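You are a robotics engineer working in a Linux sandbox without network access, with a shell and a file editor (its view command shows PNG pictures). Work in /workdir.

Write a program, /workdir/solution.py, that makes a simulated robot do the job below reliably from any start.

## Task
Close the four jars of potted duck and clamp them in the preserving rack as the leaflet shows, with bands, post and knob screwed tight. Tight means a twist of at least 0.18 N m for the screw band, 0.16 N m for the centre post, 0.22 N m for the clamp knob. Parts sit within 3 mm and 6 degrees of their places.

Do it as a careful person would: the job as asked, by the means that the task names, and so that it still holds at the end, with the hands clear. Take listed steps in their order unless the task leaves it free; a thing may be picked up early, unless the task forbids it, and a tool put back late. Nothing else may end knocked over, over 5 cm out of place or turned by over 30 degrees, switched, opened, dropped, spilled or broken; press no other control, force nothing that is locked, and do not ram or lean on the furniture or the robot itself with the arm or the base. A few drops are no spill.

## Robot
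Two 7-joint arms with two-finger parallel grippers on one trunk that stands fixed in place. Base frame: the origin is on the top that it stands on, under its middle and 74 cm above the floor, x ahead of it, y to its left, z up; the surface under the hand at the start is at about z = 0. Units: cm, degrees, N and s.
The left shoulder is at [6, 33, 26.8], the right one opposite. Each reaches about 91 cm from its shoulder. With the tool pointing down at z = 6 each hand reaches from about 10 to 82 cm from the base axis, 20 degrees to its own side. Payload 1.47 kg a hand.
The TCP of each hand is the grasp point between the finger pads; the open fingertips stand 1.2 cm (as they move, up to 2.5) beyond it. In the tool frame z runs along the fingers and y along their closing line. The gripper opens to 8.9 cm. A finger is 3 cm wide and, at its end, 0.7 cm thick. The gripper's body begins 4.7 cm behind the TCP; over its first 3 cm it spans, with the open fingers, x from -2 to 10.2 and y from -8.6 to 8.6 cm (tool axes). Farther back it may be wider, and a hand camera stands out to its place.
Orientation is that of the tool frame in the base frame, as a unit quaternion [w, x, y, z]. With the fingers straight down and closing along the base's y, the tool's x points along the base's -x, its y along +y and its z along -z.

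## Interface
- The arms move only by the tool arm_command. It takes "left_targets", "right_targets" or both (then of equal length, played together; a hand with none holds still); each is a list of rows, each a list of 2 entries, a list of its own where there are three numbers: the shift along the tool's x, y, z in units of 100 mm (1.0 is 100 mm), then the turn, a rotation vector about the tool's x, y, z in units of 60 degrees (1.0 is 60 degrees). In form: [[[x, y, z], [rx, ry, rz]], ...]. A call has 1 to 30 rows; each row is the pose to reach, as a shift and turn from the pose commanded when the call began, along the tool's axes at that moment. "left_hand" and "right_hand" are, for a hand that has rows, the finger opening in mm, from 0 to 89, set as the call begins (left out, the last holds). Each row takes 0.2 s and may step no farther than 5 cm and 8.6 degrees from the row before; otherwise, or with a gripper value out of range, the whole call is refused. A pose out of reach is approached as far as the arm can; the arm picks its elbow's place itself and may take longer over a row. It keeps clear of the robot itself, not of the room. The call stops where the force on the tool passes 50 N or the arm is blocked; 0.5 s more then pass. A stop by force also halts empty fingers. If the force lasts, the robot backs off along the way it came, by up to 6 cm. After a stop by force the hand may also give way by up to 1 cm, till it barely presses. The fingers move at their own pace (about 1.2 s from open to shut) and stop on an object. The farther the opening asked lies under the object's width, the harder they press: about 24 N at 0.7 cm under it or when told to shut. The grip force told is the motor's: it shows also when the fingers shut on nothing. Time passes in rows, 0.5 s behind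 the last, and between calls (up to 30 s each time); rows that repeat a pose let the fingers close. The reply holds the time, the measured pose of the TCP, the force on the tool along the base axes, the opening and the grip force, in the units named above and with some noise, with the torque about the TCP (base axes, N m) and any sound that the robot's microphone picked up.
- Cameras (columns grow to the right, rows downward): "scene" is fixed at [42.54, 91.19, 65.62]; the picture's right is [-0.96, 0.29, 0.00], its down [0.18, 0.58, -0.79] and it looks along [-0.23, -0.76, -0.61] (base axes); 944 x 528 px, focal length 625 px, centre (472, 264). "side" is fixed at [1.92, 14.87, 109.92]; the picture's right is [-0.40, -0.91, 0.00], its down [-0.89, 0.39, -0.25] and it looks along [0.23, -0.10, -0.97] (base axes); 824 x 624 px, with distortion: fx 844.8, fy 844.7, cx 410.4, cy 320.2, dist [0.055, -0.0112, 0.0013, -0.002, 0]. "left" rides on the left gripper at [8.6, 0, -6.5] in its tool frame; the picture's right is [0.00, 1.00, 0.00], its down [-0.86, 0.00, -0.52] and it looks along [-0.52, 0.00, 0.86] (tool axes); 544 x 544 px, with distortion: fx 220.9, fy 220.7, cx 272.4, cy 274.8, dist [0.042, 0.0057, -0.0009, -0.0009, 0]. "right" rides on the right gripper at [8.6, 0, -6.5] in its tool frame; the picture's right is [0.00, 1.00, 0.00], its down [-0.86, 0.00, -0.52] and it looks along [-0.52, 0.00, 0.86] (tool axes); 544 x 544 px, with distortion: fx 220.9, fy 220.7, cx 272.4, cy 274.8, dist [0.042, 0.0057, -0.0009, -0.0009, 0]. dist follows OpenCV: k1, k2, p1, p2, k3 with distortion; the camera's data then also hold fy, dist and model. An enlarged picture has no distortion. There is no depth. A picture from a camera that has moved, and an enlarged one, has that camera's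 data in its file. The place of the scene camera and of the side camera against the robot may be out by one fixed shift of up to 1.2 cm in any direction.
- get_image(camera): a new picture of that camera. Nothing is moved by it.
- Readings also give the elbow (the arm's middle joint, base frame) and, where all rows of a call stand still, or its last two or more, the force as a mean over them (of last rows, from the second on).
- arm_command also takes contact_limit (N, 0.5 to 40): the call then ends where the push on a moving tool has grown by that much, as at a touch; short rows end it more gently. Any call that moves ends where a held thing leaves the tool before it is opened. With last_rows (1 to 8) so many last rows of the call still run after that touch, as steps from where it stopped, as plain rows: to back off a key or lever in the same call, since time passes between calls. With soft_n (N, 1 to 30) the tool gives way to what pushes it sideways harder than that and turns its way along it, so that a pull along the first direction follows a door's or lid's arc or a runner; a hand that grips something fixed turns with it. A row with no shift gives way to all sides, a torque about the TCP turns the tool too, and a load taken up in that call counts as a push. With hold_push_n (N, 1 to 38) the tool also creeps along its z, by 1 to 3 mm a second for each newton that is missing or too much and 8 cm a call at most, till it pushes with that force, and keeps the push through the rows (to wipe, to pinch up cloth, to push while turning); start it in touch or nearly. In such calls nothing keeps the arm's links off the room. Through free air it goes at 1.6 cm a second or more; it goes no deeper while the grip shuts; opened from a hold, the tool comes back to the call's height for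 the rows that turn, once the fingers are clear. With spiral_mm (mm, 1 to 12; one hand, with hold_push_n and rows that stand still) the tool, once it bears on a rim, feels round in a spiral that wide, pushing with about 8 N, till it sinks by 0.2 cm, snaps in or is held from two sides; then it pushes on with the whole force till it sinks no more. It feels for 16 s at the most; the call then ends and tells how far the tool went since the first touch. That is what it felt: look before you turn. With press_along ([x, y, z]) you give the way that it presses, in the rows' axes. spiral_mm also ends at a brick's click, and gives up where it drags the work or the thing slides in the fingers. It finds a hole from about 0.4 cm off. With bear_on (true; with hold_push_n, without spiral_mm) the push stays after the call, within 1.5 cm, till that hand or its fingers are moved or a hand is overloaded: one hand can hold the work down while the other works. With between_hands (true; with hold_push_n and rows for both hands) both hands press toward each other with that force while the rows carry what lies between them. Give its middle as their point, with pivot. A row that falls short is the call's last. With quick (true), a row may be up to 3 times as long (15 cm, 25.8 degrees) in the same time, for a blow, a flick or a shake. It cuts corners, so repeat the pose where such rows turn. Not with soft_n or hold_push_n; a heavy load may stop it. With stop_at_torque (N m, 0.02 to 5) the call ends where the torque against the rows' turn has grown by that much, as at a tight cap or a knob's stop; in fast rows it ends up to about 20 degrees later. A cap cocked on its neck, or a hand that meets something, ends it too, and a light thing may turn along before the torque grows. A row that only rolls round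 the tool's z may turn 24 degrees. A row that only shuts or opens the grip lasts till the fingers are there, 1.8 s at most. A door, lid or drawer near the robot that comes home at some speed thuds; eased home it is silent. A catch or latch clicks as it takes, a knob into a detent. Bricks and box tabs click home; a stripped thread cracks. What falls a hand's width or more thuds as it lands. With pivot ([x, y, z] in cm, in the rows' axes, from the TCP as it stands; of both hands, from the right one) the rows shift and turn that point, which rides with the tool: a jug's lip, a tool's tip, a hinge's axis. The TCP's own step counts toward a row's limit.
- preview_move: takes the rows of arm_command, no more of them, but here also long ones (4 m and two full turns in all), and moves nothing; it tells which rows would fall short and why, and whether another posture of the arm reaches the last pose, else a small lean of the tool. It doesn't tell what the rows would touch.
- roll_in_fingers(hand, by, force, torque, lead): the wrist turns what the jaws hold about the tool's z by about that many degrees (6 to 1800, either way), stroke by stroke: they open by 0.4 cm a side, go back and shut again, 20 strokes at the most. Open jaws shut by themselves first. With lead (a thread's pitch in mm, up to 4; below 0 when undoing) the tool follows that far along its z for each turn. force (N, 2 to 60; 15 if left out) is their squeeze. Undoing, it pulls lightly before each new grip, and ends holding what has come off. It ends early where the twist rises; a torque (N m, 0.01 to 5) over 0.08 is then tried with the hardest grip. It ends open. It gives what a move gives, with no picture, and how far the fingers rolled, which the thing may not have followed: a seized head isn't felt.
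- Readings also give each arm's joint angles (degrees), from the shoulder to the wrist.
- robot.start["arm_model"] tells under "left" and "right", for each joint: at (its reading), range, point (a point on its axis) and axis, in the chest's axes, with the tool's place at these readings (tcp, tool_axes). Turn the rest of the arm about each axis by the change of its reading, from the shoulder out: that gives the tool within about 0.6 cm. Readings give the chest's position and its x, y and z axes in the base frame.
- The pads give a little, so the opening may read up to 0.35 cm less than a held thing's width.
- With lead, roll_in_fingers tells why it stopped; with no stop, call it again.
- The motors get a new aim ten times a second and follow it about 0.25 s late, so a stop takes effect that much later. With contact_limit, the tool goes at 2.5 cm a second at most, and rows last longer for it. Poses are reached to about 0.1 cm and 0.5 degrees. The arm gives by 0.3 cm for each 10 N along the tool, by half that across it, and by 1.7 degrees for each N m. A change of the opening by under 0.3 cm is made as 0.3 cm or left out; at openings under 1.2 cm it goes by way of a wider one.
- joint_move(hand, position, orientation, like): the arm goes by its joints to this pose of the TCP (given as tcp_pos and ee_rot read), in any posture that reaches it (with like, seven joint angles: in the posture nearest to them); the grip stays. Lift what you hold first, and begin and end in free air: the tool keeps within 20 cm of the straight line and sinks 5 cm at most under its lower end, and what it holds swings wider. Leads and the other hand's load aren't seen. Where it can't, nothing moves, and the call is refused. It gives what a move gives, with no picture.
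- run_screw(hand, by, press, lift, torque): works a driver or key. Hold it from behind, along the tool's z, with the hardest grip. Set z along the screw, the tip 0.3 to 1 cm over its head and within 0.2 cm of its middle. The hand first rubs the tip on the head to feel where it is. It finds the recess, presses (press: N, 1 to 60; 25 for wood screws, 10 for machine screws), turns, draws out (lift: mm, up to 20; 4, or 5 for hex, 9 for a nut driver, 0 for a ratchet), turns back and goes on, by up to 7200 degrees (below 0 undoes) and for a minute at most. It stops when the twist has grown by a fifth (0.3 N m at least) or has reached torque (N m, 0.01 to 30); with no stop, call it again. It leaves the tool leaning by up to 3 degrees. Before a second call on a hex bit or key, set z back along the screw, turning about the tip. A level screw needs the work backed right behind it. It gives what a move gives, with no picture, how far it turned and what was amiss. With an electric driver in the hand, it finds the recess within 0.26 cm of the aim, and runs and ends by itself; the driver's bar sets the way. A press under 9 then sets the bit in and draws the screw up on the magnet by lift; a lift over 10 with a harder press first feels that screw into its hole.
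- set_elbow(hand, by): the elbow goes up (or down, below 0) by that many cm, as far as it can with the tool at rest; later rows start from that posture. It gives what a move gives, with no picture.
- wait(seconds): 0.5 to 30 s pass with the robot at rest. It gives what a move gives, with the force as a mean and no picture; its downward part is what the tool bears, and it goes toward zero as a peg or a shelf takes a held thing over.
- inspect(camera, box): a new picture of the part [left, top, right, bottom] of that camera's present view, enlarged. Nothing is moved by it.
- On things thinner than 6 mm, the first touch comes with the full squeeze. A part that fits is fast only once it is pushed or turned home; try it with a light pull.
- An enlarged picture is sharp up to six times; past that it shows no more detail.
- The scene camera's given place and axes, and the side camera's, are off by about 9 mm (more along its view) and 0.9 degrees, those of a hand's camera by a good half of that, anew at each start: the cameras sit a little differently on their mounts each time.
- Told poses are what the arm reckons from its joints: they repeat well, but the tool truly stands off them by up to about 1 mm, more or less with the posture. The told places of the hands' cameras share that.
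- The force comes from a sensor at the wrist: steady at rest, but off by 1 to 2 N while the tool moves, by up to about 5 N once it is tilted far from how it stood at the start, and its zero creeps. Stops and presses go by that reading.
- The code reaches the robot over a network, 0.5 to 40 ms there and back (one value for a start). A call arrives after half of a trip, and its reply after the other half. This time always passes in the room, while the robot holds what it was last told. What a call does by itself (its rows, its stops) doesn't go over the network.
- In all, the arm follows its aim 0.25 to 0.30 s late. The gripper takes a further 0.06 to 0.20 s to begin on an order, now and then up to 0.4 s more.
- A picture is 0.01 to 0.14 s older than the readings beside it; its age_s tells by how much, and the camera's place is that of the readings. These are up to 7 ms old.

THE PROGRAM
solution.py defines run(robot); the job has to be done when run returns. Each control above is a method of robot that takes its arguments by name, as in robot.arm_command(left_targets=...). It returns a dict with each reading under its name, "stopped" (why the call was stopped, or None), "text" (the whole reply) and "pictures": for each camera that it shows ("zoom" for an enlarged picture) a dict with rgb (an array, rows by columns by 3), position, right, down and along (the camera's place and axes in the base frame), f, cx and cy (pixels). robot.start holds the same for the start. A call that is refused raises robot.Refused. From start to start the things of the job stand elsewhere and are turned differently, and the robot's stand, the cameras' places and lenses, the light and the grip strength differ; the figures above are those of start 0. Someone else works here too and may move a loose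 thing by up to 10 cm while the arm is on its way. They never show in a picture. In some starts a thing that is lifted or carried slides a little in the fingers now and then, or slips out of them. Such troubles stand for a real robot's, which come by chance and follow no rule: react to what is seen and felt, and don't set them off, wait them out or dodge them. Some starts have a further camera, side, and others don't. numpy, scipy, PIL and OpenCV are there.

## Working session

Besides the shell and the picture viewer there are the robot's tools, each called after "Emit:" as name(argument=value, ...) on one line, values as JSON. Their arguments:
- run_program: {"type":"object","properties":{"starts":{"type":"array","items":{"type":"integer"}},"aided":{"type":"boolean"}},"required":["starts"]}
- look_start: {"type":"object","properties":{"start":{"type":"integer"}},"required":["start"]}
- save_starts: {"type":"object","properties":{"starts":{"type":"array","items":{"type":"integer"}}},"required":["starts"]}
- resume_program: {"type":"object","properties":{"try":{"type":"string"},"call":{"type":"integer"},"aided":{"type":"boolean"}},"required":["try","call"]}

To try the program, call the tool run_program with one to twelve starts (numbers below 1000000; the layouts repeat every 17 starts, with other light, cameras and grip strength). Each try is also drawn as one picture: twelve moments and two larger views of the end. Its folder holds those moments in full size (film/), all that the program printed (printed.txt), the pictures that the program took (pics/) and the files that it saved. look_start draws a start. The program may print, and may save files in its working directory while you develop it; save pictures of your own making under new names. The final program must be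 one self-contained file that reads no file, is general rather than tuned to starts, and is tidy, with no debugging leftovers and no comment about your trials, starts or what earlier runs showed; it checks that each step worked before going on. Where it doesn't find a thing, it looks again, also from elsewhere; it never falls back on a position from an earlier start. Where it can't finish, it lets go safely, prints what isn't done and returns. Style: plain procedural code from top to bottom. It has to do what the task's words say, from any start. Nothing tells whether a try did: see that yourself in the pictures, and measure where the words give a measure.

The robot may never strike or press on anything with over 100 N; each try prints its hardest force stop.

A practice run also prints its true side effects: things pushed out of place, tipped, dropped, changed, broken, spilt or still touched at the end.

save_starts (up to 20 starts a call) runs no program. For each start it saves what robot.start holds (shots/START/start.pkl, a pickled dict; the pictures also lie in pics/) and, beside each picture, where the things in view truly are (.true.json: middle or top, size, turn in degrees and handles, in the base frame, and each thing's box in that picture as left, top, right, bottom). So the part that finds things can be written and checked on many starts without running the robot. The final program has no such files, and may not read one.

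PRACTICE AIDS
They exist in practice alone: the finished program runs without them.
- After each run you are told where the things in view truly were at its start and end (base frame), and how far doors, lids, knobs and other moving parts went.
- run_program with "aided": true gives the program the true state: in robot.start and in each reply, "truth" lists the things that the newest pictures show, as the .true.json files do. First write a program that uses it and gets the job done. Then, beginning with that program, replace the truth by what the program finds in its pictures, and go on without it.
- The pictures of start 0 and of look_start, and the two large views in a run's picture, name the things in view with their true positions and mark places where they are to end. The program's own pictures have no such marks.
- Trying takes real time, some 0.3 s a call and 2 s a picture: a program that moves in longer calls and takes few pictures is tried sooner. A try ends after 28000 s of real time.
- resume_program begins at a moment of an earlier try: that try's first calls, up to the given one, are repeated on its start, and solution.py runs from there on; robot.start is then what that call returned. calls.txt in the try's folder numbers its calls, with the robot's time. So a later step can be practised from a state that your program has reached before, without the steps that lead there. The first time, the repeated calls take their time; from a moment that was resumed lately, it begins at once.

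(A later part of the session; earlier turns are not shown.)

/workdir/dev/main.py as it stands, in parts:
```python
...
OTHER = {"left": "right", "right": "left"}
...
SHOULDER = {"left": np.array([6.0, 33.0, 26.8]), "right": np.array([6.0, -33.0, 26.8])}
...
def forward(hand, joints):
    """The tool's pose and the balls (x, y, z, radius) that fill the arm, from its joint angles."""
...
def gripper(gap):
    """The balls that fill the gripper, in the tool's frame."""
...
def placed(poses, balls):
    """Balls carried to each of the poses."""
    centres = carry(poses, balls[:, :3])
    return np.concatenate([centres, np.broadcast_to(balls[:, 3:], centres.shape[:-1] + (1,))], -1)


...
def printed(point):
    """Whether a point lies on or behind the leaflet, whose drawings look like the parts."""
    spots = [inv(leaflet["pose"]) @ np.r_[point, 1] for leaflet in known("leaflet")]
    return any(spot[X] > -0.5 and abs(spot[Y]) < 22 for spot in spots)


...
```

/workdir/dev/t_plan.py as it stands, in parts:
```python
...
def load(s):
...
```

```bash
cd /workdir; sed -n 800,1171p dev/main.py; cat dev/trace.py
```

```text
    for near in (False, True):
        thing["lost"] = not sight(hand, thing, tilt=near and not thing["fitted"])
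        if thing["lost"] or apart(planned, thing["pose"] @ grip, 1.5, 7):
            return False
        if glide(hand, thing["pose"] @ grip @ standoff(kind), 1, contact_limit=6):
            return fail(hand, thing, planned)
    glide(hand, thing["pose"] @ grip, 0.3, contact_limit=5)
    if apart(tool(hand), thing["pose"] @ grip, 0.35, 3):
        glide(hand, thing["pose"] @ grip @ standoff(kind), 1)
        return fail(hand, thing, planned)
    return True


def reach_for(hand, thing, grip, joints):
    return close_in(hand, thing, grip) if bring(hand, joints) else fail(hand, thing, thing["pose"] @ grip)


def let_go(hand, kind):
    """Opens the fingers and draws them back from a part."""
    set_gap(hand, PARTS[kind]["width"] + 1.2)
    rig["held"][hand] = None
    glide(hand, tool(hand) @ standoff(kind), 1)


def holding(hand):
    """Measures how the held part sits in the fingers; tells whether it is still there."""
    thing, grip = rig["held"][hand]
    kind = thing["kind"]
    if gripping(hand, kind):
        square = turned(bearing((0, 0), grip[:3, Y]) - 90)
        guess = tool(hand) @ inv(grip) @ square
        pose, score = fit(close_view(hand, kind, guess, 1), kind, guess, [0.4, 0.08, 0.4, 1.5, 8, 3 * (kind == "cross")])
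        if score > 0.3:
            rig["held"][hand] = (thing, square @ inv(pose) @ tool(hand))
        return True
    rig["held"][hand] = None
    thing["lost"] = True
    return False


def pick_up(hand, thing, grip, joints):
    if not reach_for(hand, thing, grip, joints):
        return False
    set_gap(hand, PARTS[thing["kind"]]["width"] - 0.8)
    if not gripping(hand, thing["kind"]):
        fail(hand, thing, tool(hand))
        let_go(hand, thing["kind"])
        return False
    rig["held"][hand] = (thing, grip)
    thing["fetched from"] = joints
    glide(hand, up(2) @ tool(hand), 0.5)
    rise(hand)
    return holding(hand)


def put_back(hand):
    """Sets the held part down where it was picked up."""
    thing, grip = rig["held"][hand]
    place = thing["pose"] @ grip
    bring(hand, thing["fetched from"])
    if not glide(hand, up(2) @ place, 1.5, contact_limit=5):
        glide(hand, up(-1) @ place, 0.1, contact_limit=4)
    let_go(hand, thing["kind"])
    fail(hand, thing, place)


# ---------------------------------------------------------------- putting parts in place

def held_pose(hand):
    return tool(hand) @ inv(rig["held"][hand][1])


def lower_onto(hand, goal):
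    """Lowers the held part from just over its seat till it bears; tells whether it went home."""
    part = PARTS[rig["held"][hand][0]["kind"]]
    grip = rig["held"][hand][1]
    for _ in range(2):
        glide(hand, goal @ up(part["entry"] + 0.4) @ grip, 0.5, contact_limit=5)
    glide(hand, goal @ up(-0.2) @ grip, 0.1, contact_limit=4)
    if held_pose(hand)[Z, 3] > goal[Z, 3] + part["rest"] + 0.3:
        steer(hand, np.zeros((3, 6)), hold_push_n=6, spiral_mm=3, press_along=(-tool(hand)[Z, :3]).tolist())
    return held_pose(hand)[Z, 3] < goal[Z, 3] + part["rest"] + 0.3


def set_on(hand, seat, offset):
    """Carries the held part to its place on a seat and lets it go there; tells whether it sits."""
    thing = rig["held"][hand][0]
    kind = thing["kind"]
    for _ in range(3):
        _, goal, joints = plan_release(hand, thing, rig["held"][hand][1], seat["pose"] @ offset)
        if goal is None:
            return False
        turned_offset = inv(seat["pose"]) @ goal
        if not bring(hand, joints):
            fail(hand, thing, goal @ rig["held"][hand][1])
            continue
        if not holding(hand):
            return False
        seat["lost"] = not sight(hand, seat)
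        if seat["lost"]:
            return False
        goal = seat["pose"] @ turned_offset
        glide(hand, goal @ up(PARTS[kind]["entry"] + 1.5) @ rig["held"][hand][1], 1.5, contact_limit=6)
        if not holding(hand):
            return False
        if lower_onto(hand, goal):
            let_go(hand, kind)
            thing["pose"] = resting = goal @ up(PARTS[kind]["rest"])
            thing["lost"] = not sight(hand, thing, tilt=True)
            thing["fitted"] = not thing["lost"] and not apart(thing["pose"], resting, 0.4, 6)
            if thing["fitted"]:
                thing["pose"] = resting
            return thing["fitted"]
        fail(hand, thing, goal @ rig["held"][hand][1])
        rise(hand)
        if not holding(hand):
            return False
    return False


def find_rack_again():
    """Looks for the rack anew and takes what is fitted to it along to where it stands now."""
    rack = known("rack")[0]
    forget(rack)
    survey(["rack"])
    if missing(["rack"]):
        raise RuntimeError("the rack is not to be seen")
    found = known("rack")[0]
    forget(found)
    things.append(rack)
    poses = upright(found["pose"]) @ turned(np.arange(0, 360, 90))
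    poses[:, Z, 3] = 0
    shift = poses[np.argmax(poses[:, :3, X] @ rack["pose"][:3, X])] @ inv(rack["pose"])
    for thing in things:
        if thing["fitted"] or thing is rack:
            thing["pose"], thing["lost"] = shift @ thing["pose"], False


def install(kind, seat, offset):
    """Fetches a part of a kind and sets it on a seat."""
    for _ in range(14):
        survey([kind])
        goal = seat["pose"] @ offset
        astray = [thing for thing in known(kind) if norm(thing["pose"][:2, 3] - goal[:2, 3]) < 5]
        plans = [(*choose_hold(thing, goal), thing) for thing in astray or known(kind)]
        _, plan, thing = min(plans, key=lambda each: each[0], default=(np.inf, None, None))
        if plan is None:
            raise RuntimeError(f"no {kind} is to be seen within reach")
        hand, grip, joints = plan
        if pick_up(hand, thing, grip, joints) and set_on(hand, seat, offset):
            return thing
        if rig["held"][hand]:
            put_back(hand)
        if seat["lost"]:
            find_rack_again()
        if thing["lost"]:
            forget(thing)
            rise(hand)
            glide(hand, up(6) @ tool(hand))
            look_around(hand, [kind])
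    raise RuntimeError(f"the {kind} could not be put in its place")


# ---------------------------------------------------------------- screwing

def reach_to_turn(thing, roll):
    """Brings a hand's open fingers round a fitted part, along its axis; returns the hand and the grip."""
    for _ in range(5):
        plans = [(*plan_hold(hand, thing, 0, roll), hand) for hand in SIDE]
        _, grip, joints, hand = min(plans, key=lambda each: each[0])
        if grip is not None and reach_for(hand, thing, grip, joints):
            return hand, grip
        if thing["lost"]:
            find_rack_again()
    raise RuntimeError(f"the {thing['kind']} cannot be reached to screw it")


def gone_down(hand, thing, home):
    """Lets go of a part that has been turned and looks whether it sits at its home."""
    let_go(hand, thing["kind"])
    thing["pose"] = home
    down = sight(hand, thing, tilt=True) and lean(thing["pose"]) < 4 and thing["pose"][Z, 3] < home[Z, 3] + 0.22
    thing["pose"] = frame(thing["pose"][:3, 3], home[:3, :3])
    return down


def twist_felt(hand, thing):
    """The torque on a hand about a thing's upright axis, in N m."""
    lever = (tool(hand)[:3, 3] - thing["pose"][:3, 3]) / 100
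    return (rig["now"][hand + "_ft_torque"] + np.cross(lever, rig["now"][hand + "_wrist_force"]))[Z]


def twist_tight(hand, thing):
    """Turns a part in small steps till the wrist feels that it is tight; tells whether it did.

    It aims well above the twist asked for, and settles for less only where the fingers slip.
    """
    part, start, most = PARTS[thing["kind"]], tool(hand), 0
    step = as_step(inv(start) @ thing["pose"] @ turned(-2) @ inv(thing["pose"]) @ start)
    for _ in range(12):
        steer(hand, np.zeros((3, 6)))
        slack, before = twist_felt(hand, thing), most
        set_gap(hand, part["width"] - 0.8)
        for _ in range(STROKE // 2):
            steer(hand, [step] * 4)
            most = max(most, twist_felt(hand, thing) - slack)
            if most > 1.45 * part["tight"]:
                return True
        if most == before > 1.15 * part["tight"]:
            return True
        set_gap(hand, part["width"] + 1)
        glide(hand, start)
    return False


def screw_home(thing):
    """Screws the post or the knob down till it is tight."""
    kind, part = thing["kind"], PARTS[thing["kind"]]
    height = thing["pose"][Z, 3] - part["rest"]
    for _ in range(3):
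        hand, _ = reach_to_turn(thing, 90)
        for _ in range(5):
            if order("roll_in_fingers", hand=hand, by=1800, force=15, torque=1.2 * part["tight"], lead=1):
                break
        home = up(height - thing["pose"][Z, 3]) @ thing["pose"]
        turn_back(hand)
        tight = twist_tight(hand, thing)
        thing["tight"] = gone_down(hand, thing, home) and tight
        if thing["tight"]:
            return
    raise RuntimeError(f"the {kind} does not screw down tight")


def turn_back(hand):
    """Rolls the open hand back, if its last joint has no room for a stroke."""
    room = JOINT_HIGH[6] - JOINT_SIGN[hand][6] * rig["now"][hand + "_joint angles"][6]
    if room < 2 * STROKE:
        glide(hand, tool(hand) @ turned(-2 * STROKE))


def run_down(band):
    """Spins a band down its thread, pressing on it so that the jar stands still."""
    part = PARTS["band"]
    height = band["pose"][Z, 3] - part["rest"]
    for _ in range(3):
        hand, grip = reach_to_turn(band, 180)
        home = up(height - band["pose"][Z, 3]) @ band["pose"]
        for left in np.linspace(band["pose"][Z, 3] - height, 0, 4)[:3]:
            glide(hand, up(left) @ home @ grip, 0.5)
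            set_gap(hand, part["width"] - 0.8)
            steer(hand, [(0, 0, 0, 0, 0, max(angle, 0)) for angle in range(-24, 181, 12)], hold_push_n=8)
            set_gap(hand, part["width"] + 1)
            steer(hand, [(0, 0, -0.25, 0, 0, -angle) for angle in range(20, 181, 20)])
        if gone_down(hand, band, home):
            return
    raise RuntimeError("a band does not run down its thread")


def plan_tightening(rack, jar, band):
    """Chooses a hand that holds a jar from the side and a grip for the other hand on its band."""
    best = (np.inf, None)
    outward = bearing(rack["pose"][:3, 3], jar["pose"][:3, 3])
    for holder, twister in OTHER.items():
        beside = obstacles(holder, [jar])
        for heading in outward + 180 + np.arange(-70, 71, 10):
            hold = pointing((jar["pose"] @ up(3.7))[:3, 3], heading, 75) @ up(-1.2)
            way = [hovering(hold @ up(-7)), hold @ up(-7), hold @ up(-3.5), hold]
            cost, _, holder_joints = best_way(holder, [way], 7.2, beside, shunned(holder, jar, hold[None]),
                                              limit=min(best[0], BLOCKED))
            if not holder_joints:
                continue
            start = frame(band["pose"][:3, 3], spin(Z, heading + STROKE / 2))
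            inner = start @ np.array([grips("band", pitch)[0] for pitch in (0, -15, -30)])
            outer = inner @ standoff("band")
            ways = np.stack([hovering(outer), outer, start @ turned(-STROKE) @ inv(start) @ inner, inner], 1)
            more, index, twister_joints = best_way(twister, ways, 6.3, obstacles(twister, [jar, band], holder_joints[1]),
                                                   (0, 2, 4) + shunned(twister, band, inner), STROKE)
            if twister_joints and cost + more < best[0]:
                grip = inv(band["pose"]) @ inner[index]
                best = (cost + more, (holder, inv(band["pose"]) @ hold, holder_joints[0], grip, twister_joints[0]))
    return best[1]


def steady(hand, band, hold):
    """Takes hold of a band's jar from a hover beside it; tells whether it did."""
    set_gap(hand, 7.2)
    if glide(hand, band["pose"] @ hold @ up(-7), 1.5, contact_limit=8):
        return False
    band["lost"] = not sight(hand, band)
    if band["lost"] or glide(hand, band["pose"] @ hold @ up(-5), 1, contact_limit=8):
        return False
    glide(hand, band["pose"] @ hold, 0.4, contact_limit=6)
    if apart(tool(hand), band["pose"] @ hold, 0.8, 4):
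        return False
    set_gap(hand, PARTS["jar"]["width"] - 0.8)
    return gripping(hand, "jar")


def tighten(rack, jar, band):
    """Tightens a band with one hand while the other holds its jar."""
    for _ in range(5):
        plan = plan_tightening(rack, jar, band)
        if plan is None:
            break
        holder, hold, holder_joints, grip, twister_joints = plan
        twister = OTHER[holder]
        if bring(holder, holder_joints):
            if steady(holder, band, hold):
                if travel(twister, twister_joints) and close_in(twister, band, grip):
                    tight = twist_tight(twister, band)
                    band["tight"] = gone_down(twister, band, band["pose"]) and tight
                park(twister)
            set_gap(holder, 7.2)
            if tool(holder)[Z, 3] < HOVER / 2:
                glide(holder, band["pose"] @ hold @ up(-7), 1)
            rise(holder)
        if band["tight"]:
            return
        fail(holder, jar, band["pose"] @ hold)
        if band["lost"]:
            find_rack_again()
    raise RuntimeError("a band cannot be tightened")


# ---------------------------------------------------------------- the job

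def begin(robot):
    things.clear()
    rig.update(robot=robot, now=robot.start, held=dict.fromkeys(SIDE), mount=dict.fromkeys(SIDE, frame()))
    rig["lens"] = {hand: inv(tool(hand)) @ camera_pose(robot.start["pictures"][hand]) for hand in SIDE}
    rig["parked"] = {hand: rest_posture(hand, pointing([28, 74 * side, 36], 62 * side)) for hand, side in SIDE.items()}


def assemble():
    take_stock()
    rack = known("rack")[0]
    post = install("post", rack, up(PLATE))
    screw_home(post)
    jars = [install("jar", rack, frame([x, y, PLATE])) for x, y in RINGS]
    lids = [install("lid", jar, up(6.56)) for jar in jars]
    bands = []
    for lid in lids:
        bands.append(install("band", lid, up(-0.51)))
        run_down(bands[-1])
    for jar, band in zip(jars, bands):
        tighten(rack, jar, band)
    post["pose"] = frame(post["pose"][:3, 3], rack["pose"][:3, :3])
    cross = install("cross", post, up(8.14))
    screw_home(install("knob", cross, up(1.8)))


def report():
    """Prints what is not done."""
    for kind in ("post", "jar", "lid", "band", "cross", "knob"):
        fitted = known(kind, fitted=True)
        if len(fitted) < PARTS[kind]["count"]:
            print(f"Not done: {PARTS[kind]['count'] - len(fitted)} x {kind} not in place.")
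        if "tight" in PARTS[kind] and not all(thing["tight"] for thing in fitted):
            print(f"Not done: {sum(not thing['tight'] for thing in fitted)} x {kind} not screwed tight.")


def run(robot):
    begin(robot)
    try:
        assemble()
    except (RuntimeError, robot.Refused) as trouble:
        print(f"Stopped: {trouble}.")
    for hand in SIDE:
        if rig["held"][hand]:
            put_back(hand)
        park(hand)
    report()


# ================= development tracing =================
import pickle, time, traceback
np.set_printoptions(precision=2, suppress=True, linewidth=200)
_t = dict(n=0)
def _log(*a): print('[%4.0f]' % rig['now']['time_s'], *a, flush=True)
def _pose(p): return '%s lean %.1f' % (p[:3, 3], lean(p))
def _draw(view, kind, pose, name):
    im = (255 * (view['rgb'][:, :, ::-1] / 255.) ** 0.8).astype(np.uint8).copy()
    for u in pixels(view, pose, outline(LOOKS[kind], (inv(pose) @ view['pose'])[:3, 3])[0]):
        cv2.circle(im, (int(u[0]), int(u[1])), 1, (255, 0, 255), -1)
    cv2.imwrite(name + '.jpg', im, [1, 85])
def _things():
    for t in things: _log('   thing', t['kind'], 'fitted' if t['fitted'] else '', (t['pose'] @ up(PARTS[t['kind']]['body'][-1][2] / 2 if PARTS[t['kind']]['body'] else 0))[:3, 3], 'lean %.0f score %.2f' % (lean(t['pose']), t['score']))
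_order = order
def order(control, **a):
    try: s = _order(control, **a)
    except Exception as e:
        _log('REFUSED', control, {k: np.round(v, 1).tolist() if k in ('position', 'like') else v for k, v in a.items() if 'targets' not in k}, str(e)[:200]); raise
    n = rig['now']; h = a.get('hand') or ('left' if 'left_targets' in a else 'right')
    skip = ('time_s', 'left_', 'right_', 'chest')
    ex = ' | '.join(l for l in n['text'].split('\n') if l and not l.startswith(skip) and 'allow a turn' not in l)
    q = np.array(n[h + '_joint angles'])
    d = ' DIFF %.0f' % np.abs(q - a['like']).max() if 'like' in a and np.abs(q - a['like']).max() > 15 else ''
    _log(control[:5], h[0], {k: v for k, v in a.items() if k not in ('hand', 'position', 'orientation', 'like') and 'targets' not in k} or '', n[h + '_tcp_pos'], 'q', q.round().astype(int).tolist(), 'gap', n[h + '_finger_gap'], 'F', n[h + '_wrist_force'], 'Tz', n[h + '_ft_torque'][2], d, 'STOP ' + s if s else '', ex[:250])
    return s
_NAMES = dict(rack='rack', post='post', jar='jar', lid='lid', band='band', cross='cross', knob='knob', leaflet='leaflet')
def enlarged(hand, box):
    r = rig['robot'].inspect(camera=hand, box=[int(edge) for edge in box]); _t['truth'] = r.get('truth')
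    return r['pictures']['zoom']
def _true(kind, p):
    c = (p @ up(PARTS[kind]['body'][-1][2] / 2 if PARTS[kind]['body'] else 0))[:3, 3]
    ts = [t for t in _t.get('truth') or [] if kind in t['name']]
    if not ts: return ''
    t = min(ts, key=lambda t: norm(c - t['centre']))
    return 'TRUE off %s tilt %s yaw %s' % (np.array(t['centre']) - c, t['tilt'], t['yaw'])
def _alltruth(tag, kinds=None):
    if 'truth' not in rig['robot'].start: return
    r = rig['robot'].get_image(camera='scene')
    _log('TRUTH', tag, [(t['name'].split()[-1], t['centre'], t['yaw'], t['tilt']) for t in r['truth'] if not kinds or t['name'].split()[-1] in kinds])
_fit = fit
def fit(view, kind, pose, spread, *a, **k):
    p, s = _fit(view, kind, pose, spread, *a, **k)
    if view['rgb'].shape[1] < 1000:
        _t['n'] += 1; d = inv(pose) @ p
        _log('  fit#%d' % _t['n'], kind, _pose(p), 'score %.2f' % s, 'delta', as_step(d), _true(kind, p)); _draw(view, kind, p, 'fit%03d_%s' % (_t['n'], kind))
    return p, s
_calibrate = calibrate
def calibrate(hand, rack):
    ok = _calibrate(hand, rack); _log('MOUNT', hand, ok, as_step(rig['mount'][hand]).round(4).tolist()); return ok

def _wrap(name, show):
    f = globals()[name]
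    def g(*a, **k):
        _log('>>', name, show(*a, **k)); r = f(*a, **k)
        _log('<<', name, r if isinstance(r, (bool, np.bool_)) else '')
        if isinstance(r, (bool, np.bool_)) and not r: _alltruth(name)
        return r
    globals()[name] = g
def _wrap2(name):
    f = globals()[name]
    def g(hand, thing):
        ks = ('rack', 'post', 'knob', 'cross') if thing['kind'] != 'band' else None
        if ks: _alltruth('before twist', ks)
        r = f(hand, thing)
        if ks: _alltruth('after twist', ks)
        return r
    globals()[name] = g
_wrap('install', lambda kind, *a, **k: kind)
_wrap('pick_up', lambda hand, thing, grip, *a: '%s %s %s pitch %.0f' % (hand, thing['kind'], _pose(thing['pose']), 180 - lean(grip)))
_wrap('set_on', lambda hand, *a: hand)
_wrap('lower_onto', lambda hand, goal: '%s goal %s' % (hand, goal[:3, 3]))
_wrap('screw_home', lambda thing: thing['kind'])
_wrap('run_down', lambda *a: '')
_wrap('tighten', lambda *a: '')
_wrap2('twist_tight')
_wrap('twist_tight', lambda hand, thing: hand + ' ' + thing['kind'])
_wrap('put_back', lambda hand: hand)
_wrap('find_rack_again', lambda: '')
_wrap('gone_down', lambda *a: '')
_wrap('steady', lambda hand, *a: hand)
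_wrap('look_around', lambda hand, kinds: '%s %s' % (hand, kinds))
_run = run
def run(robot):
    import sys
    try: _run(robot)
    except Exception: traceback.print_exc(file=sys.stdout)
    _things(); print('-' * 3000)
```

```bash
cd /workdir; ls runs; ls runs/020_start7 | head; sed -n 395,415p runs/020_start12/printed.txt | cut -c1-420
```

```text
002_start0
003_start0
004_start0
005_start0
006_start0
007_start0
008_start0
009_start0
010_start0
010_start1
010_start10
010_start11
010_start2
010_start3
010_start4
010_start5
010_start6
010_start7
010_start8
010_start9
011_start0
011_start6
011_start8
012_start0
012_start1
012_start2
012_start3
013_start0
013_start1
014_start0
015_start12
015_start9
016_start0
016_start1
016_start2
016_start3
017_start0
017_start1
017_start2
017_start3
018_start0
019_start0
020_start12
020_start13
020_start15
020_start4
020_start5
020_start6
020_start7
020_start9
calls.txt
film.png
fit001_rack.jpg
fit002_rack.jpg
fit003_rack.jpg
fit004_rack.jpg
fit005_rack.jpg
fit006_rack.jpg
fit007_rack.jpg
fit008_rack.jpg
[ 674] << lower_onto True
[ 675] arm_c l {'left_hand': 57.0} [27.15, 40.19, 10.23] q [-16, -21, 1, 158, -4, 62, -11] gap 5.74 F [-0.3, -0.4, 0.7] Tz -0.01   
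[ 677] arm_c l  [27.91, 40.2, 12.15] q [-16, -22, 1, 156, -4, 66, -11] gap 5.74 F [-0.4, -0.6, 0.3] Tz -0.03   
[ 677]   fit#167 lid [26.39 40.15  7.23] lean 0.6 score 0.68 delta [-0.03  0.01 -0.02  0.42  0.46  0.  ] TRUE off [0.1  0.05 0.02] tilt 0 yaw -60.0
[ 677]   fit#168 lid [26.39 40.15  7.23] lean 0.6 score 0.68 delta [-0.03  0.01 -0.02  0.42  0.46  0.  ] TRUE off [0.1  0.05 0.02] tilt 0 yaw -60.0
[ 677] << set_on True
[ 677] << install 
[ 677] >> install lid
[ 677] >> pick_up right lid [ 1.21 17.95  0.27] lean 1.6 pitch 0
[ 689] arm_c l  [27.83, 40.18, 22.0] q [-15, -31, 1, 145, -4, 85, -12] gap 5.74 F [-0.2, -0.4, 0.4] Tz -0.03   
[ 692] joint l  [28.08, 73.86, 36.04] q [-49, -2, -12, 98, 0, 84, 1] gap 5.74 F [-0.4, 0.1, 0.0] Tz -0.01   
[ 694] joint r  [22.57, -27.98, 32.01] q [0, -54, 14, 141, 4, 102, -22] gap 8.89 F [-0.7, -0.2, -1.0] Tz 0.03   
[ 696] joint r  [13.55, 10.64, 20.71] q [25, 17, 69, 110, -28, 82, -5] gap 8.89 F [-1.8, -1.2, 0.1] Tz 0.11  DIFF 19 STOP stopped (left hand): the arm was blocked; the commanded pose is now the measured one the left upper arm leant on something, up to 13 N | stops so far: 1 | stopped (left hand): the arm was blocked; the commanded pose is now the measured one
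[ 696] << pick_up False
[ 696] TRUTH pick_up [('rack', [30.8, 35.9, 1.0], -89.0, 0), ('jar', [26.5, 31.6, 4.3], 35.0, 0), ('lid', [26.5, 40.2, 7.9], -60.0, 0), ('jar', [35.1, 40.3, 4.3], -19.0, 0), ('lid', [35.1, 40.3, 7.9], 10.0, 0), ('jar', [26.4, 40.2, 4.3], -174.0, 0), ('lid', [1.1, 18.1, 0.7], 156.0, 0), ('jar', [35.2, 31.6, 4.3], 71.0, 0), ('lid', [10.8, 3.6, 0.7], 2.0, 0), ('cross', [38.8, 14.0, 1.8], -90.0, 0), ('band', [28.2, 19.0,
[ 696] >> pick_up right lid [10.74  3.42 -0.16] lean 0.5 pitch 20
[ 712] joint r  [11.98, 4.14, 21.98] q [76, -6, -4, 124, 14, 78, 38] gap 8.89 F [-0.8, -0.5, -0.8] Tz 0.01   stops so far: 1
[ 713] arm_c r {'right_hand': 61.0} [11.98, 4.13, 21.96] q [76, -5, -4, 124, 14, 78, 38] gap 6.08 F [-0.8, -0.5, -1.0] Tz 0.0   stops so far: 1
[ 713]   fit#169 lid [10.67  3.55  0.01] lean 0.5 score 0.87 delta [-0.06  0.14  0.17 -0.   -0.   -0.  ] TRUE off [0.12 0.04 0.04] tilt 0 yaw 2.0
[ 721] arm_c r {'contact_limit': 6} [12.04, 4.28, 4.9] q [75, 12, -1, 135, 19, 50, 30] gap 6.08 F [-0.9, -1.1, -0.8] Tz -0.02   stops so far: 1
[ 721]   fit#170 lid [10.7   3.6   0.07] lean 0.3 score 0.88 delta [ 0.03  0.05  0.06  0.22 -0.11  0.  ] TRUE off [ 0.09 -0.   -0.02] tilt 0 yaw 2.0
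```

```bash
cd /workdir; grep -h "REFUSED" runs/020_start*/printed.txt runs/017_start*/printed.txt | cut -c1-260 | head -70
```

```text
[  68] REFUSED joint_move {'hand': 'right', 'position': [22.7, 30.6, 18.4], 'orientation': [-0.16779337501304487, 0.9811782541990738, -0.08447214854502072, 0.04471099315355795], 'like': [75.2, 25.2, 0.6, 97.6, -3.5, 37.4, 88.0]} it found no way there; nothing 
[ 880] REFUSED arm_command {} row 1 steps farther than a row can; nothing moved
[ 401] REFUSED joint_move {'hand': 'right', 'position': [24.4, 31.5, 22.0], 'orientation': [0.0037798912726320377, -0.258815085209133, 0.9659064988092921, -0.00500995490310051], 'like': [74.1, 45.8, 0.4, 51.6, -0.9, 82.9, -135.5]} it found no way there; nothin
[ 777] REFUSED joint_move {'hand': 'left', 'position': [13.8, -23.1, 22.0], 'orientation': [0.029370519551548714, 0.9211521091764884, 0.3803995013523141, -0.07689202632191149], 'like': [82.3, 15.0, -3.5, 100.8, 10.3, 59.5, 119.0]} it found no way there; nothin
[ 846] REFUSED joint_move {'hand': 'left', 'position': [14.7, -23.6, 22.0], 'orientation': [-0.005151680908880428, 0.9851250328377933, -0.0003729950072628879, -0.1717614355286842], 'like': [73.9, 24.9, -0.0, 85.8, 19.4, 76.4, 68.0]} it found no way there; noth
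[ 958] REFUSED arm_command {} row 1 steps farther than a row can; nothing moved
[ 687] REFUSED joint_move {'hand': 'left', 'position': [16.0, -20.8, 22.0], 'orientation': [0.05387165050552317, 0.788695100439769, -0.6089317973762702, 0.06526829213499066], 'like': [76.3, 8.3, 3.5, 111.0, -1.2, 51.1, 5.0]} it found no way there; nothing move
[ 701] REFUSED joint_move {'hand': 'left', 'position': [16.9, -21.7, 22.0], 'orientation': [-0.08987746630179962, 0.1330926377831899, 0.9869344205878567, 0.012993855393719974], 'like': [72.9, 21.6, 2.7, 89.5, 8.3, 74.4, -122.5]} it found no way there; nothing 
[ 950] REFUSED arm_command {} row 1 steps farther than a row can; nothing moved
[ 697] REFUSED joint_move {'hand': 'left', 'position': [15.5, -21.0, 22.0], 'orientation': [-0.0028539715643894634, 0.9245129060018142, 0.3810861913105029, 0.006407517057733432], 'like': [82.1, 15.8, -2.0, 98.2, -0.1, 66.6, 125.0]} it found no way there; nothi
[ 697] REFUSED joint_move {'hand': 'left', 'position': [15.5, -21.0, 22.0], 'orientation': [0.004827606229723894, 0.0017180398601436843, 0.9999739231152498, 0.005088776535300046], 'like': [82.1, 15.8, -2.0, 98.2, -0.1, 66.6, -100.0]} it found no way there; not
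[ 894] REFUSED arm_command {} row 1 steps farther than a row can; nothing moved
[ 987] REFUSED arm_command {} row 1 steps farther than a row can; nothing moved
[ 376] REFUSED joint_move {'hand': 'right', 'position': [25.1, 30.3, 22.0], 'orientation': [-0.0018084869036374995, -0.1305195436332988, 0.9914427627940502, -0.0016205579828066565], 'like': [73.4, 42.3, -0.5, 57.5, 0.4, 80.4, -122.0]} it found no way there; no
[ 693] REFUSED joint_move {'hand': 'left', 'position': [16.1, -23.8, 22.0], 'orientation': [0.05126893913860128, 0.7916647495256687, 0.6051416315715574, -0.06664852569244298], 'like': [78.4, 14.4, 0.0, 102.5, 5.3, 54.5, 150.5]} it found no way there; nothing m
[ 750] REFUSED joint_move {'hand': 'left', 'position': [16.6, -24.5, 22.0], 'orientation': [-0.003056088252730009, 0.996279788872801, -0.001567590949414842, -0.08610914740475535], 'like': [76.0, 24.9, -0.2, 85.1, 10.0, 73.1, 72.5]} it found no way there; nothi
[ 879] REFUSED arm_command {} row 1 steps farther than a row can; nothing moved
[2122] REFUSED joint_move {'hand': 'left', 'position': [35.9, 18.3, 22.0], 'orientation': [-0.19177063316714205, 0.6686999312147368, 0.6955225782914144, 0.1797575292858216], 'like': [37.8, -9.5, 3.2, 129.3, -21.1, 82.8, 140.0]} it found no way there; nothing m
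[ 531] REFUSED joint_move {'hand': 'right', 'position': [20.9, 34.2, 22.0], 'orientation': [-0.08545108317126442, 0.9654184982743144, -0.2455094404884481, -0.019757282345369394], 'like': [74.1, 37.6, 4.2, 68.2, -0.6, 64.4, 106.0]} it found no way there; nothin
[ 688] REFUSED joint_move {'hand': 'left', 'position': [21.0, -20.3, 22.0], 'orientation': [0.005899811427579162, 0.9907732883911111, 0.0014943203335009976, 0.13539294753614062], 'like': [75.8, 13.7, 4.5, 102.8, -18.6, 61.4, 89.0]} it found no way there; nothi
[ 696] REFUSED joint_move {'hand': 'left', 'position': [22.3, -34.6, 22.0], 'orientation': [0.06925888941600819, 0.9875011855992167, 0.13078546185278064, -0.054219716385807394], 'like': [73.7, 43.2, 0.8, 58.1, 7.1, 71.8, 87.5]} it found no way there; nothing m
[ 749] REFUSED joint_move {'hand': 'left', 'position': [21.8, -33.7, 22.0], 'orientation': [-0.0509712955461037, -0.3546879383533791, 0.9155753795462583, -0.18253798997936316], 'like': [74.7, 27.7, 1.5, 88.5, 3.7, 42.3, -64.0]} it found no way there; nothing m
[ 779] REFUSED joint_move {'hand': 'right', 'position': [39.8, -16.6, 25.0], 'orientation': [0.058688903245186934, 0.8308000883923915, -0.040521108926530026, 0.5519826677482147], 'like': [11.2, -45.9, 31.2, 167.0, -78.8, 26.7, 115.0]} it found no way there; no
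[ 779] REFUSED joint_move {'hand': 'right', 'position': [41.5, 2.3, 22.0], 'orientation': [0.038636589421602544, 0.9560274986945507, 0.23668350633197935, -0.16881810782053905], 'like': [44.2, 22.6, -2.4, 86.8, 6.0, 89.9, 13.0]} it found no way there; nothing m
[ 779] REFUSED joint_move {'hand': 'right', 'position': [39.3, -16.3, 25.0], 'orientation': [0.195872293275395, 0.772720757101732, 0.30783764345633263, 0.5193964396705233], 'like': [13.8, -47.8, 20.4, 168.9, -98.8, 17.8, 82.0]} it found no way there; nothing m
[ 779] REFUSED joint_move {'hand': 'right', 'position': [40.7, 2.8, 22.0], 'orientation': [0.13342244758309643, 0.6143838201776988, 0.7697663117409775, -0.11041194361791197], 'like': [52.2, 16.0, 0.8, 97.3, -15.3, 80.4, -45.5]} it found no way there; nothing m
[ 779] REFUSED joint_move {'hand': 'right', 'position': [41.1, 1.3, 22.0], 'orientation': [-0.09205226667646446, 0.8433740393997069, -0.5086530093413509, -0.1466926240624747], 'like': [39.3, 2.1, -2.9, 118.2, 23.4, 58.5, 86.5]} it found no way there; nothing m
[ 806] REFUSED joint_move {'hand': 'left', 'position': [21.9, -33.8, 22.0], 'orientation': [0.18029828316977253, 0.9156962413261117, 0.3558273133708291, -0.04878366290636185], 'like': [75.3, 28.0, 0.7, 87.9, 3.8, 42.8, 116.0]} it found no way there; nothing mo
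[ 809] REFUSED joint_move {'hand': 'left', 'position': [22.5, -34.7, 22.0], 'orientation': [0.06658951365835682, 0.9875834736484661, 0.13214202367655606, -0.0527560880452446], 'like': [74.1, 43.8, 0.0, 57.0, 7.4, 72.6, 87.5]} it found no way there; nothing mov
[ 812] REFUSED joint_move {'hand': 'left', 'position': [22.5, -34.7, 22.0], 'orientation': [-0.05275608804524463, -0.1321420236765561, 0.9875834736484661, -0.06658951365835676], 'like': [74.1, 43.8, 0.0, 57.0, 7.4, 72.6, -92.5]} it found no way there; nothing 
[ 874] REFUSED joint_move {'hand': 'left', 'position': [18.0, -33.8, 22.0], 'orientation': [0.023707827093048438, 0.9756741473616981, 0.13413248419755472, -0.17177419418394085], 'like': [72.4, 46.8, 1.1, 52.1, 19.3, 82.0, 86.0]} it found no way there; nothing 
[ 983] REFUSED arm_command {} row 1 steps farther than a row can; nothing moved
[ 770] REFUSED joint_move {'hand': 'left', 'position': [36.4, 13.7, 22.0], 'orientation': [0.024425061026070356, 0.95058446810543, -0.2977329516447934, 0.08454392287721585], 'like': [32.6, -28.7, -0.3, 148.0, 0.1, 50.5, -2.5]} it found no way there; nothing mo
[ 938] REFUSED joint_move {'hand': 'right', 'position': [26.8, 20.4, 22.0], 'orientation': [7.287937191752272e-08, 0.0404230803590053, 0.9991826532592937, -4.663203078442131e-08], 'like': [70.1, 20.2, -1.6, 92.0, 0.6, 67.8, -107.0]} it found no way there; noth
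[ 532] REFUSED joint_move {'hand': 'right', 'position': [20.4, 33.6, 22.0], 'orientation': [-0.051493090526824464, 0.9910918052305042, -0.12217877020348201, -0.012563572123456494], 'like': [73.8, 40.4, 5.7, 62.4, -1.9, 71.6, 92.5]} it found no way there; nothi
[ 748] REFUSED joint_move {'hand': 'left', 'position': [17.4, -23.5, 22.0], 'orientation': [0.0005366064239916854, 0.707194393663465, -0.7070124627424107, 0.0030297114419188687], 'like': [79.3, 20.7, -0.8, 91.4, 0.2, 67.6, -11.5]} it found no way there; nothin
[ 748] REFUSED joint_move {'hand': 'left', 'position': [17.4, -23.5, 22.0], 'orientation': [0.002892110286833854, 0.965887950358859, 0.2589420789552882, 0.0010501409259488098], 'like': [79.3, 20.7, -0.8, 91.4, 0.2, 67.6, 108.5]} it found no way there; nothing 
```

```bash
cd /workdir; cat > dev/t_refuse.py <<'EOF'
import re, sys, glob, ast, numpy as np
sys.path.insert(0,'dev')
from main import *
np.set_printoptions(precision=1, suppress=True, linewidth=200)
rows=[]
for f in sorted(glob.glob('runs/020_*/printed.txt')+glob.glob('runs/017_*/printed.txt')+glob.glob('runs/016_*/printed.txt')):
    q={}
    for l in open(f):
        m=re.match(r'\[ *(\d+)\] (joint|arm_c|roll_) ([lr]) .*? q (\[.*?\])',l)
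        if m:
            h='left' if m[3]=='l' else 'right'; new=np.array(eval(m[4]),float)
            if m[2]=='joint' and len(q)==2: rows.append((f,int(m[1]),h,q[h],new,q[OTHER[h]],'STOP' if 'STOP' in l else 'ok'))
            q[h]=new
        m=re.match(r'\[ *(\d+)\] REFUSED joint_move (\{.*?\})',l)
        if m and len(q)==2:
            d=eval(m[2]); h=d['hand']; rows.append((f,int(m[1]),h,q[h],np.array(d['like']),q[OTHER[h]],'REF'))
import pickle; pickle.dump(rows,open('/tmp/rows.pkl','wb'))
def feats(h,a,b,o):
    qs=np.linspace(a,b,21); P,arm=forward(h,qs)
    tips=P[:,:3,3]; u=tips[-1]-tips[0]; L=max(norm(u),1e-6); t=np.clip((tips-tips[0])@u/L**2,0,1)
    bulge=norm(tips-tips[0]-t[:,None]*u,axis=1).max()
    sink=min(tips[0,2],tips[-1,2])-tips[:,2].min()
    balls=np.concatenate([arm,placed(P,gripper(6))],1)
    mast=(norm(balls[...,:2],axis=-1)-balls[...,3]).min(1)
    oP,oarm=forward(OTHER[h],o)
    ob=np.r_[oarm,[np.r_[SHOULDER[OTHER[h]]+(oarm[1,:3]-SHOULDER[OTHER[h]])*k,6] for k in (0,.33,.66)]]
    oth=(norm(balls[:,:,None,:3]-ob[:,:3],axis=-1)-balls[:,:,None,3]-ob[:,3]).min((1,2))
    own=np.r_[[np.r_[SHOULDER[h][:2],z,6] for z in (5,12,19,27)],[np.r_[SHOULDER[h],6]]]
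    gb=placed(P,gripper(6))
    selfc=(norm(gb[:,:,None,:3]-own[:,:3],axis=-1)-gb[:,:,None,3]-own[:,3]).min((1,2))
    return bulge,sink,mast.min(),mast[-1],oth.min(),oth[-1],selfc.min(),selfc[0],selfc[-1]
if __name__=='__main__':
  print('bulge sink mast mastEnd other otherEnd self self0 selfEnd')
  ok=[]
  for f,t,h,a,b,o,r in rows:
    F=np.array(feats(h,a,b,o))
    if r!='ok': print(f[5:16],t,h[0],r,F,'from',forward(h,a)[0][:3,3],'to',forward(h,b)[0][:3,3])
    else: ok.append((F,f,t,h,a,b))
  A=np.array([o[0] for o in ok]); print(len(A)); print('max',A.max(0)); print('min',A.min(0))
  for k,sg in ((0,-1),(1,-1),(2,1),(4,1),(6,1)):
    print('col',k,np.sort(sg*A[:,k])[:25]*sg)
EOF
OMP_NUM_THREADS=1 python3 dev/t_refuse.py
```

```text
bulge sink mast mastEnd other otherEnd self self0 selfEnd
017_start0/ 770 l REF [ 9.6  7.7  5.4 26.   2.6 42.4 23.3 40.5 23.3] from [  1.5 -19.4  22.2] to [36.4 13.7 22.1]
017_start0/ 938 r REF [ 0.   0.  12.4 12.4  7.8  9.3 43.8 44.5 44.2] from [26.5 20.3 21.6] to [26.8 20.4 22. ]
017_start2/ 532 r REF [14.1  0.   9.1  9.1  3.5  3.5 12.  12.  54.2] from [ 24.4 -19.9  32.2] to [20.4 33.6 22. ]
017_start2/ 748 l REF [ 3.1  0.   7.4  7.4  3.6  3.6 25.5 25.5 46.4] from [30.   3.2 21.9] to [ 17.4 -23.5  22. ]
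017_start2/ 748 l REF [ 3.1  0.   7.4  7.4  3.6  3.6 25.5 25.5 44.6] from [30.   3.2 21.9] to [ 17.4 -23.5  22. ]
020_start12 68 r REF [ 0.1  0.   9.1  9.1  5.1  5.1 50.2 50.4 50.2] from [28.3 28.9 20.4] to [22.7 30.6 18.4]
020_start12 696 r STOP [ 9.7  0.   5.4  5.4  5.6  5.6  9.2  9.2 35.1] from [ 22.3 -27.8  31.6] to [13.4 10.7 20.9]
020_start13 401 r REF [14.   0.   8.7  8.7  4.6  4.6 14.4 14.4 53.5] from [ 26.2 -21.   32.1] to [24.4 31.5 22. ]
020_start13 777 l REF [ 7.1  0.   7.   7.   2.9  2.9 17.6 17.6 43.7] from [30.3 17.9 21.8] to [ 13.9 -23.1  22. ]
020_start13 846 l REF [12.3  0.  10.  10.   3.6  3.6  8.1  8.1 44.4] from [21.7 25.3 32.2] to [ 14.7 -23.6  22. ]
020_start15 687 l REF [ 8.5  0.   7.1  7.1  4.9  4.9 21.  21.  42. ] from [39.3 24.1 22.4] to [ 16.  -20.8  22. ]
020_start15 701 l REF [ 8.9  0.   9.6  9.6  4.2  4.2 21.  21.  43.6] from [39.3 24.1 22.4] to [ 16.9 -21.7  22. ]
020_start4/ 697 l REF [ 2.   0.   6.5  6.5  3.9  3.9 25.9 25.9 42.7] from [18.6 -0.6 27.9] to [ 15.4 -21.   21.9]
020_start4/ 697 l REF [ 2.   0.   6.5  6.5  3.7  3.7 25.9 25.9 41.6] from [18.6 -0.6 27.9] to [ 15.4 -21.   21.9]
020_start6/ 376 r REF [13.6  0.   9.5  9.5  4.3  4.3 14.2 14.2 53.8] from [ 26.3 -21.9  31.8] to [25.2 30.3 22. ]
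020_start6/ 693 l REF [ 5.7  0.   7.6  7.6  4.   4.  17.  17.  41.4] from [29.3 14.2 22.4] to [ 16.2 -23.8  22.1]
020_start6/ 750 l REF [ 4.8  0.   8.9  8.9  4.   4.  23.3 23.3 45.4] from [29.3  6.5 21.9] to [ 16.7 -24.4  22. ]
020_start7/ 683 l STOP [ 3.2  0.  15.3 28.1 24.  50.6 18.1 28.5 18.1] from [25.9 -3.9 22. ] to [36.2 23.5 22. ]
020_start7/ 2122 l REF [ 2.8  0.6  7.4 23.7 15.6 38.  21.6 21.8 22.5] from [11.8  0.4 21.9] to [35.9 18.3 22. ]
020_start9/ 531 r REF [13.6  0.   9.3  9.3  4.1  4.1 11.4 11.4 54.8] from [ 24.1 -19.9  31.9] to [21.  34.2 22. ]
020_start9/ 688 l REF [ 4.   0.   7.1  7.1  4.9  4.9 20.7 20.7 41.7] from [33.1 10.9 22.5] to [ 21.  -20.3  22. ]
020_start9/ 696 l REF [ 8.4  0.   9.1  9.1  6.   6.  20.7 20.7 55.5] from [33.1 10.9 22.5] to [ 22.3 -34.7  22. ]
020_start9/ 749 l REF [ 4.9  0.   9.2  9.2  2.6  2.6 27.1 27.1 53. ] from [32.6  3.  22.1] to [ 21.8 -33.7  22. ]
020_start9/ 779 r REF [ 5.   1.7 13.4 19.2 37.6 37.6  4.9  4.9 16.4] from [ 21.9 -35.7  21.9] to [ 39.7 -16.6  25. ]
020_start9/ 779 r REF [41.2  0.  13.4 21.2 34.9 34.9  4.9  4.9 41.3] from [ 21.9 -35.7  21.9] to [41.5  2.3 22. ]
020_start9/ 779 r REF [ 5.   1.9 13.4 20.7 40.4 40.5  4.9  4.9 14.3] from [ 21.9 -35.7  21.9] to [ 39.3 -16.3  25. ]
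020_start9/ 779 r REF [34.9  0.  13.4 19.6 28.1 28.1  4.9  4.9 38.8] from [ 21.9 -35.7  21.9] to [40.7  2.9 22. ]
020_start9/ 779 r REF [33.4  0.  13.4 24.2 38.7 38.7  4.9  4.9 35.4] from [ 21.9 -35.7  21.9] to [41.1  1.3 22. ]
020_start9/ 806 l REF [11.6  0.   9.1  9.1  5.   5.  11.  11.  53.2] from [24.7 20.  31.6] to [ 22.  -33.8  22. ]
020_start9/ 809 l REF [14.2  0.   9.   9.   6.1  6.1 11.  11.  55.6] from [24.7 20.  31.6] to [ 22.4 -34.7  22. ]
020_start9/ 812 l REF [14.2  0.   9.   9.   1.8  1.8 11.  11.  55.6] from [24.7 20.  31.6] to [ 22.4 -34.7  22. ]
020_start9/ 874 l REF [15.   0.   9.3  9.3  4.1  4.1 11.2 11.2 54.3] from [23.2 20.2 32.2] to [ 18.1 -33.8  22. ]
1298
max [36.2 16.9 33.8 40.8 55.9 62.5 54.7 61.8 59.8]
min [ 0.   0.  -0.2  4.3  2.2  2.5 -5.1  2.7  2.4]
col 0 [36.2 34.4 16.9 16.7 16.6 16.6 16.6 16.5 16.5 16.2 16.  16.  15.8 15.6 15.5 15.5 15.5 15.3 15.2 15.2 15.1 15.1 15.  14.9 14.9]
col 1 [16.9 10.3  9.2  7.6  7.3  6.3  4.9  4.3  4.2  4.2  4.   3.4  3.2  2.6  2.5  2.   1.5  1.4  1.1  1.1  1.   0.9  0.9  0.9  0.8]
col 2 [-0.2  2.4  2.8  2.9  4.   4.2  4.3  4.7  4.8  4.8  4.9  5.2  5.3  5.4  5.4  5.5  5.5  5.6  5.6  5.7  5.9  6.   6.1  6.1  6.1]
col 4 [2.2 2.5 2.8 3.1 3.3 3.4 3.4 3.5 3.6 3.6 3.7 4.  4.3 4.3 4.4 4.6 4.8 4.8 5.  5.1 5.2 5.3 5.3 5.5 5.6]
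col 6 [-5.1  2.4  2.7  3.8  4.4  4.6  4.6  4.6  4.6  4.8  4.8  5.2  5.8  5.8  5.9  6.1  6.1  6.1  6.1  6.1  6.1  6.2  6.3  6.3  6.5]
```

```bash
cd /workdir; python3 - <<'EOF'
import json,glob,numpy as np
for s in range(17):
    seen={}
    for f in glob.glob(f'shots/{s}/**/*.true.json',recursive=True):
        d=json.load(open(f))
        ts=d if isinstance(d,list) else d.get('things',d)
        for t in ts:
            if 'lid' in t['name']: seen[tuple(t['centre'])]=t
    out=[]
    for c,t in seen.items():
        dl=np.hypot(c[0]-6,c[1]-33); dr=np.hypot(c[0]-6,c[1]+33); dm=np.hypot(c[0],c[1])
        out.append('(%.0f,%.0f)t%s%s'%(c[0],c[1],t['tilt'],' *L%.0f'%dl if dl<20 else ' *R%.0f'%dr if dr<20 else ' *M%.0f'%dm if dm<14 else ''))
    print(s,' '.join(out))
EOF
ls runs/020_start12 | grep -v fit; cat dev/t_plan.py
```

```text
0 (16,-3)t5 (1,-20)t0 *R14 (21,-17)t0 (13,-14)t0
1 (17,-4)t0 (32,-17)t0 (14,3)t0 (7,-19)t0 *R14
2 (14,-16)t0 *R19 (26,-19)t0 (31,-34)t0 (17,-24)t0 *R15
3 (26,-6)t0 (16,-5)t0 (23,-22)t0 (9,-14)t0 *R19
4 (26,-1)t0 (24,-12)t0 (19,-1)t0 (15,-21)t0 *R15
5 (17,-6)t0 (26,-12)t0 (6,-14)t0 *R19 (11,5)t0 *M12
6 (22,-6)t21 (26,-23)t0 (8,-17)t0 *R16 (16,-25)t0 *R13
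7 (26,-4)t0 (8,-16)t0 *R17 (11,1)t0 *M11 (26,-16)t0
8 (26,-6)t0 (23,-13)t0 (12,-15)t0 *R19 (14,-5)t0
9 (22,-20)t26 (15,-10)t0 (26,-27)t0 (22,-35)t24 *R16
10 (26,-6)t0 (15,-10)t0 (18,-18)t0 *R19 (17,-29)t0 *R12
11 (26,-8)t0 (17,-20)t0 *R17 (25,-29)t0 *R19 (12,-7)t0 *M13
12 (21,19)t0 (20,5)t0 (1,18)t0 *L16 (11,4)t0 *M11
13 (23,-13)t0 (3,-10)t0 *M10 (13,-24)t0 *R11 (26,-29)t0
14 (22,2)t25 (17,-9)t0 (26,-5)t0 (13,-18)t0 *R17
15 (19,6)t0 (26,-2)t0 (8,-5)t0 *M10 (16,-22)t0 *R15
16 (12,5)t0 *M13 (21,-12)t5 (26,3)t0 (9,-20)t0 *R14
calls.txt
film.png
printed.txt
solution.py
import sys,pickle,json,glob,time; sys.path.insert(0,'dev')
from main import *
import main
np.set_printoptions(precision=1,suppress=True,linewidth=200)
KIND={'preserving rack':'rack','potted duck jar':'jar','glass lid':'lid','hold-down cross':'cross','screw band':'band','centre post':'post','clamp knob':'knob'}
class R: pass
def load(s):
    r=R(); r.start=pickle.load(open(f'shots/{s}/start.pkl','rb')); begin(r)
    for f in glob.glob(f'shots/{s}/pics/*.true.json'):
        for t in json.load(open(f))['things']:
            k=KIND[t['name']]; h=PARTS[k]['body'][-1][2]
            p=frame(t['centre'],spin(Z,t['yaw']))@up(-h/2)
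            if not any(e['kind']==k and norm(e['pose'][:3,3]-p[:3,3])<1 for e in things):
                things.append(dict(kind=k,pose=p,score=1,fitted=False,failures=[]))
    rack=known('rack')[0]
    things.append(dict(kind='leaflet',pose=frame([min(max(rack['pose'][0,3]+17,48),54),rack['pose'][1,3],0]),score=1,fitted=False,failures=[]))
    return rack
def inst(kind,seat,off):
    goal=seat['pose']@off; t0=time.time()
    plans=[(*choose_hold(t,goal),t) for t in known(kind)]
    if not plans: print('  none',kind); return dict(pose=goal)
    c,p,t=min(plans,key=lambda e:e[0])
    if p is None: print('  INFEASIBLE',kind,t['pose'][:3,3])
    else: print('  %s%s %s c%.0f p%.0f'%(kind,t['pose'][:2,3],p[0][0],c,180-lean(p[1])),'%.0fs'%(time.time()-t0),end=';')
    t['pose']=goal; t['fitted']=True
    if kind in('post','band','knob'):
        print(' turn',['%.0f'%plan_hold(h,t,0,180 if kind=='band' else 90)[0] for h in SIDE],end=';')
    return t
if __name__=='__main__':
  for s in map(int,sys.argv[1:]):
    rack=load(s); print('start',s,rack['pose'][:2,3],len(things))
    post=inst('post',rack,up(PLATE))
    jars=[inst('jar',rack,frame([x,y,PLATE])) for x,y in RINGS];print()
    lids=[inst('lid',j,up(6.56)) for j in jars];print()
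    bands=[inst('band',l,up(-0.51)) for l in lids];print()
    cross=inst('cross',post,up(8.14)); inst('knob',cross,up(1.8));print()
```

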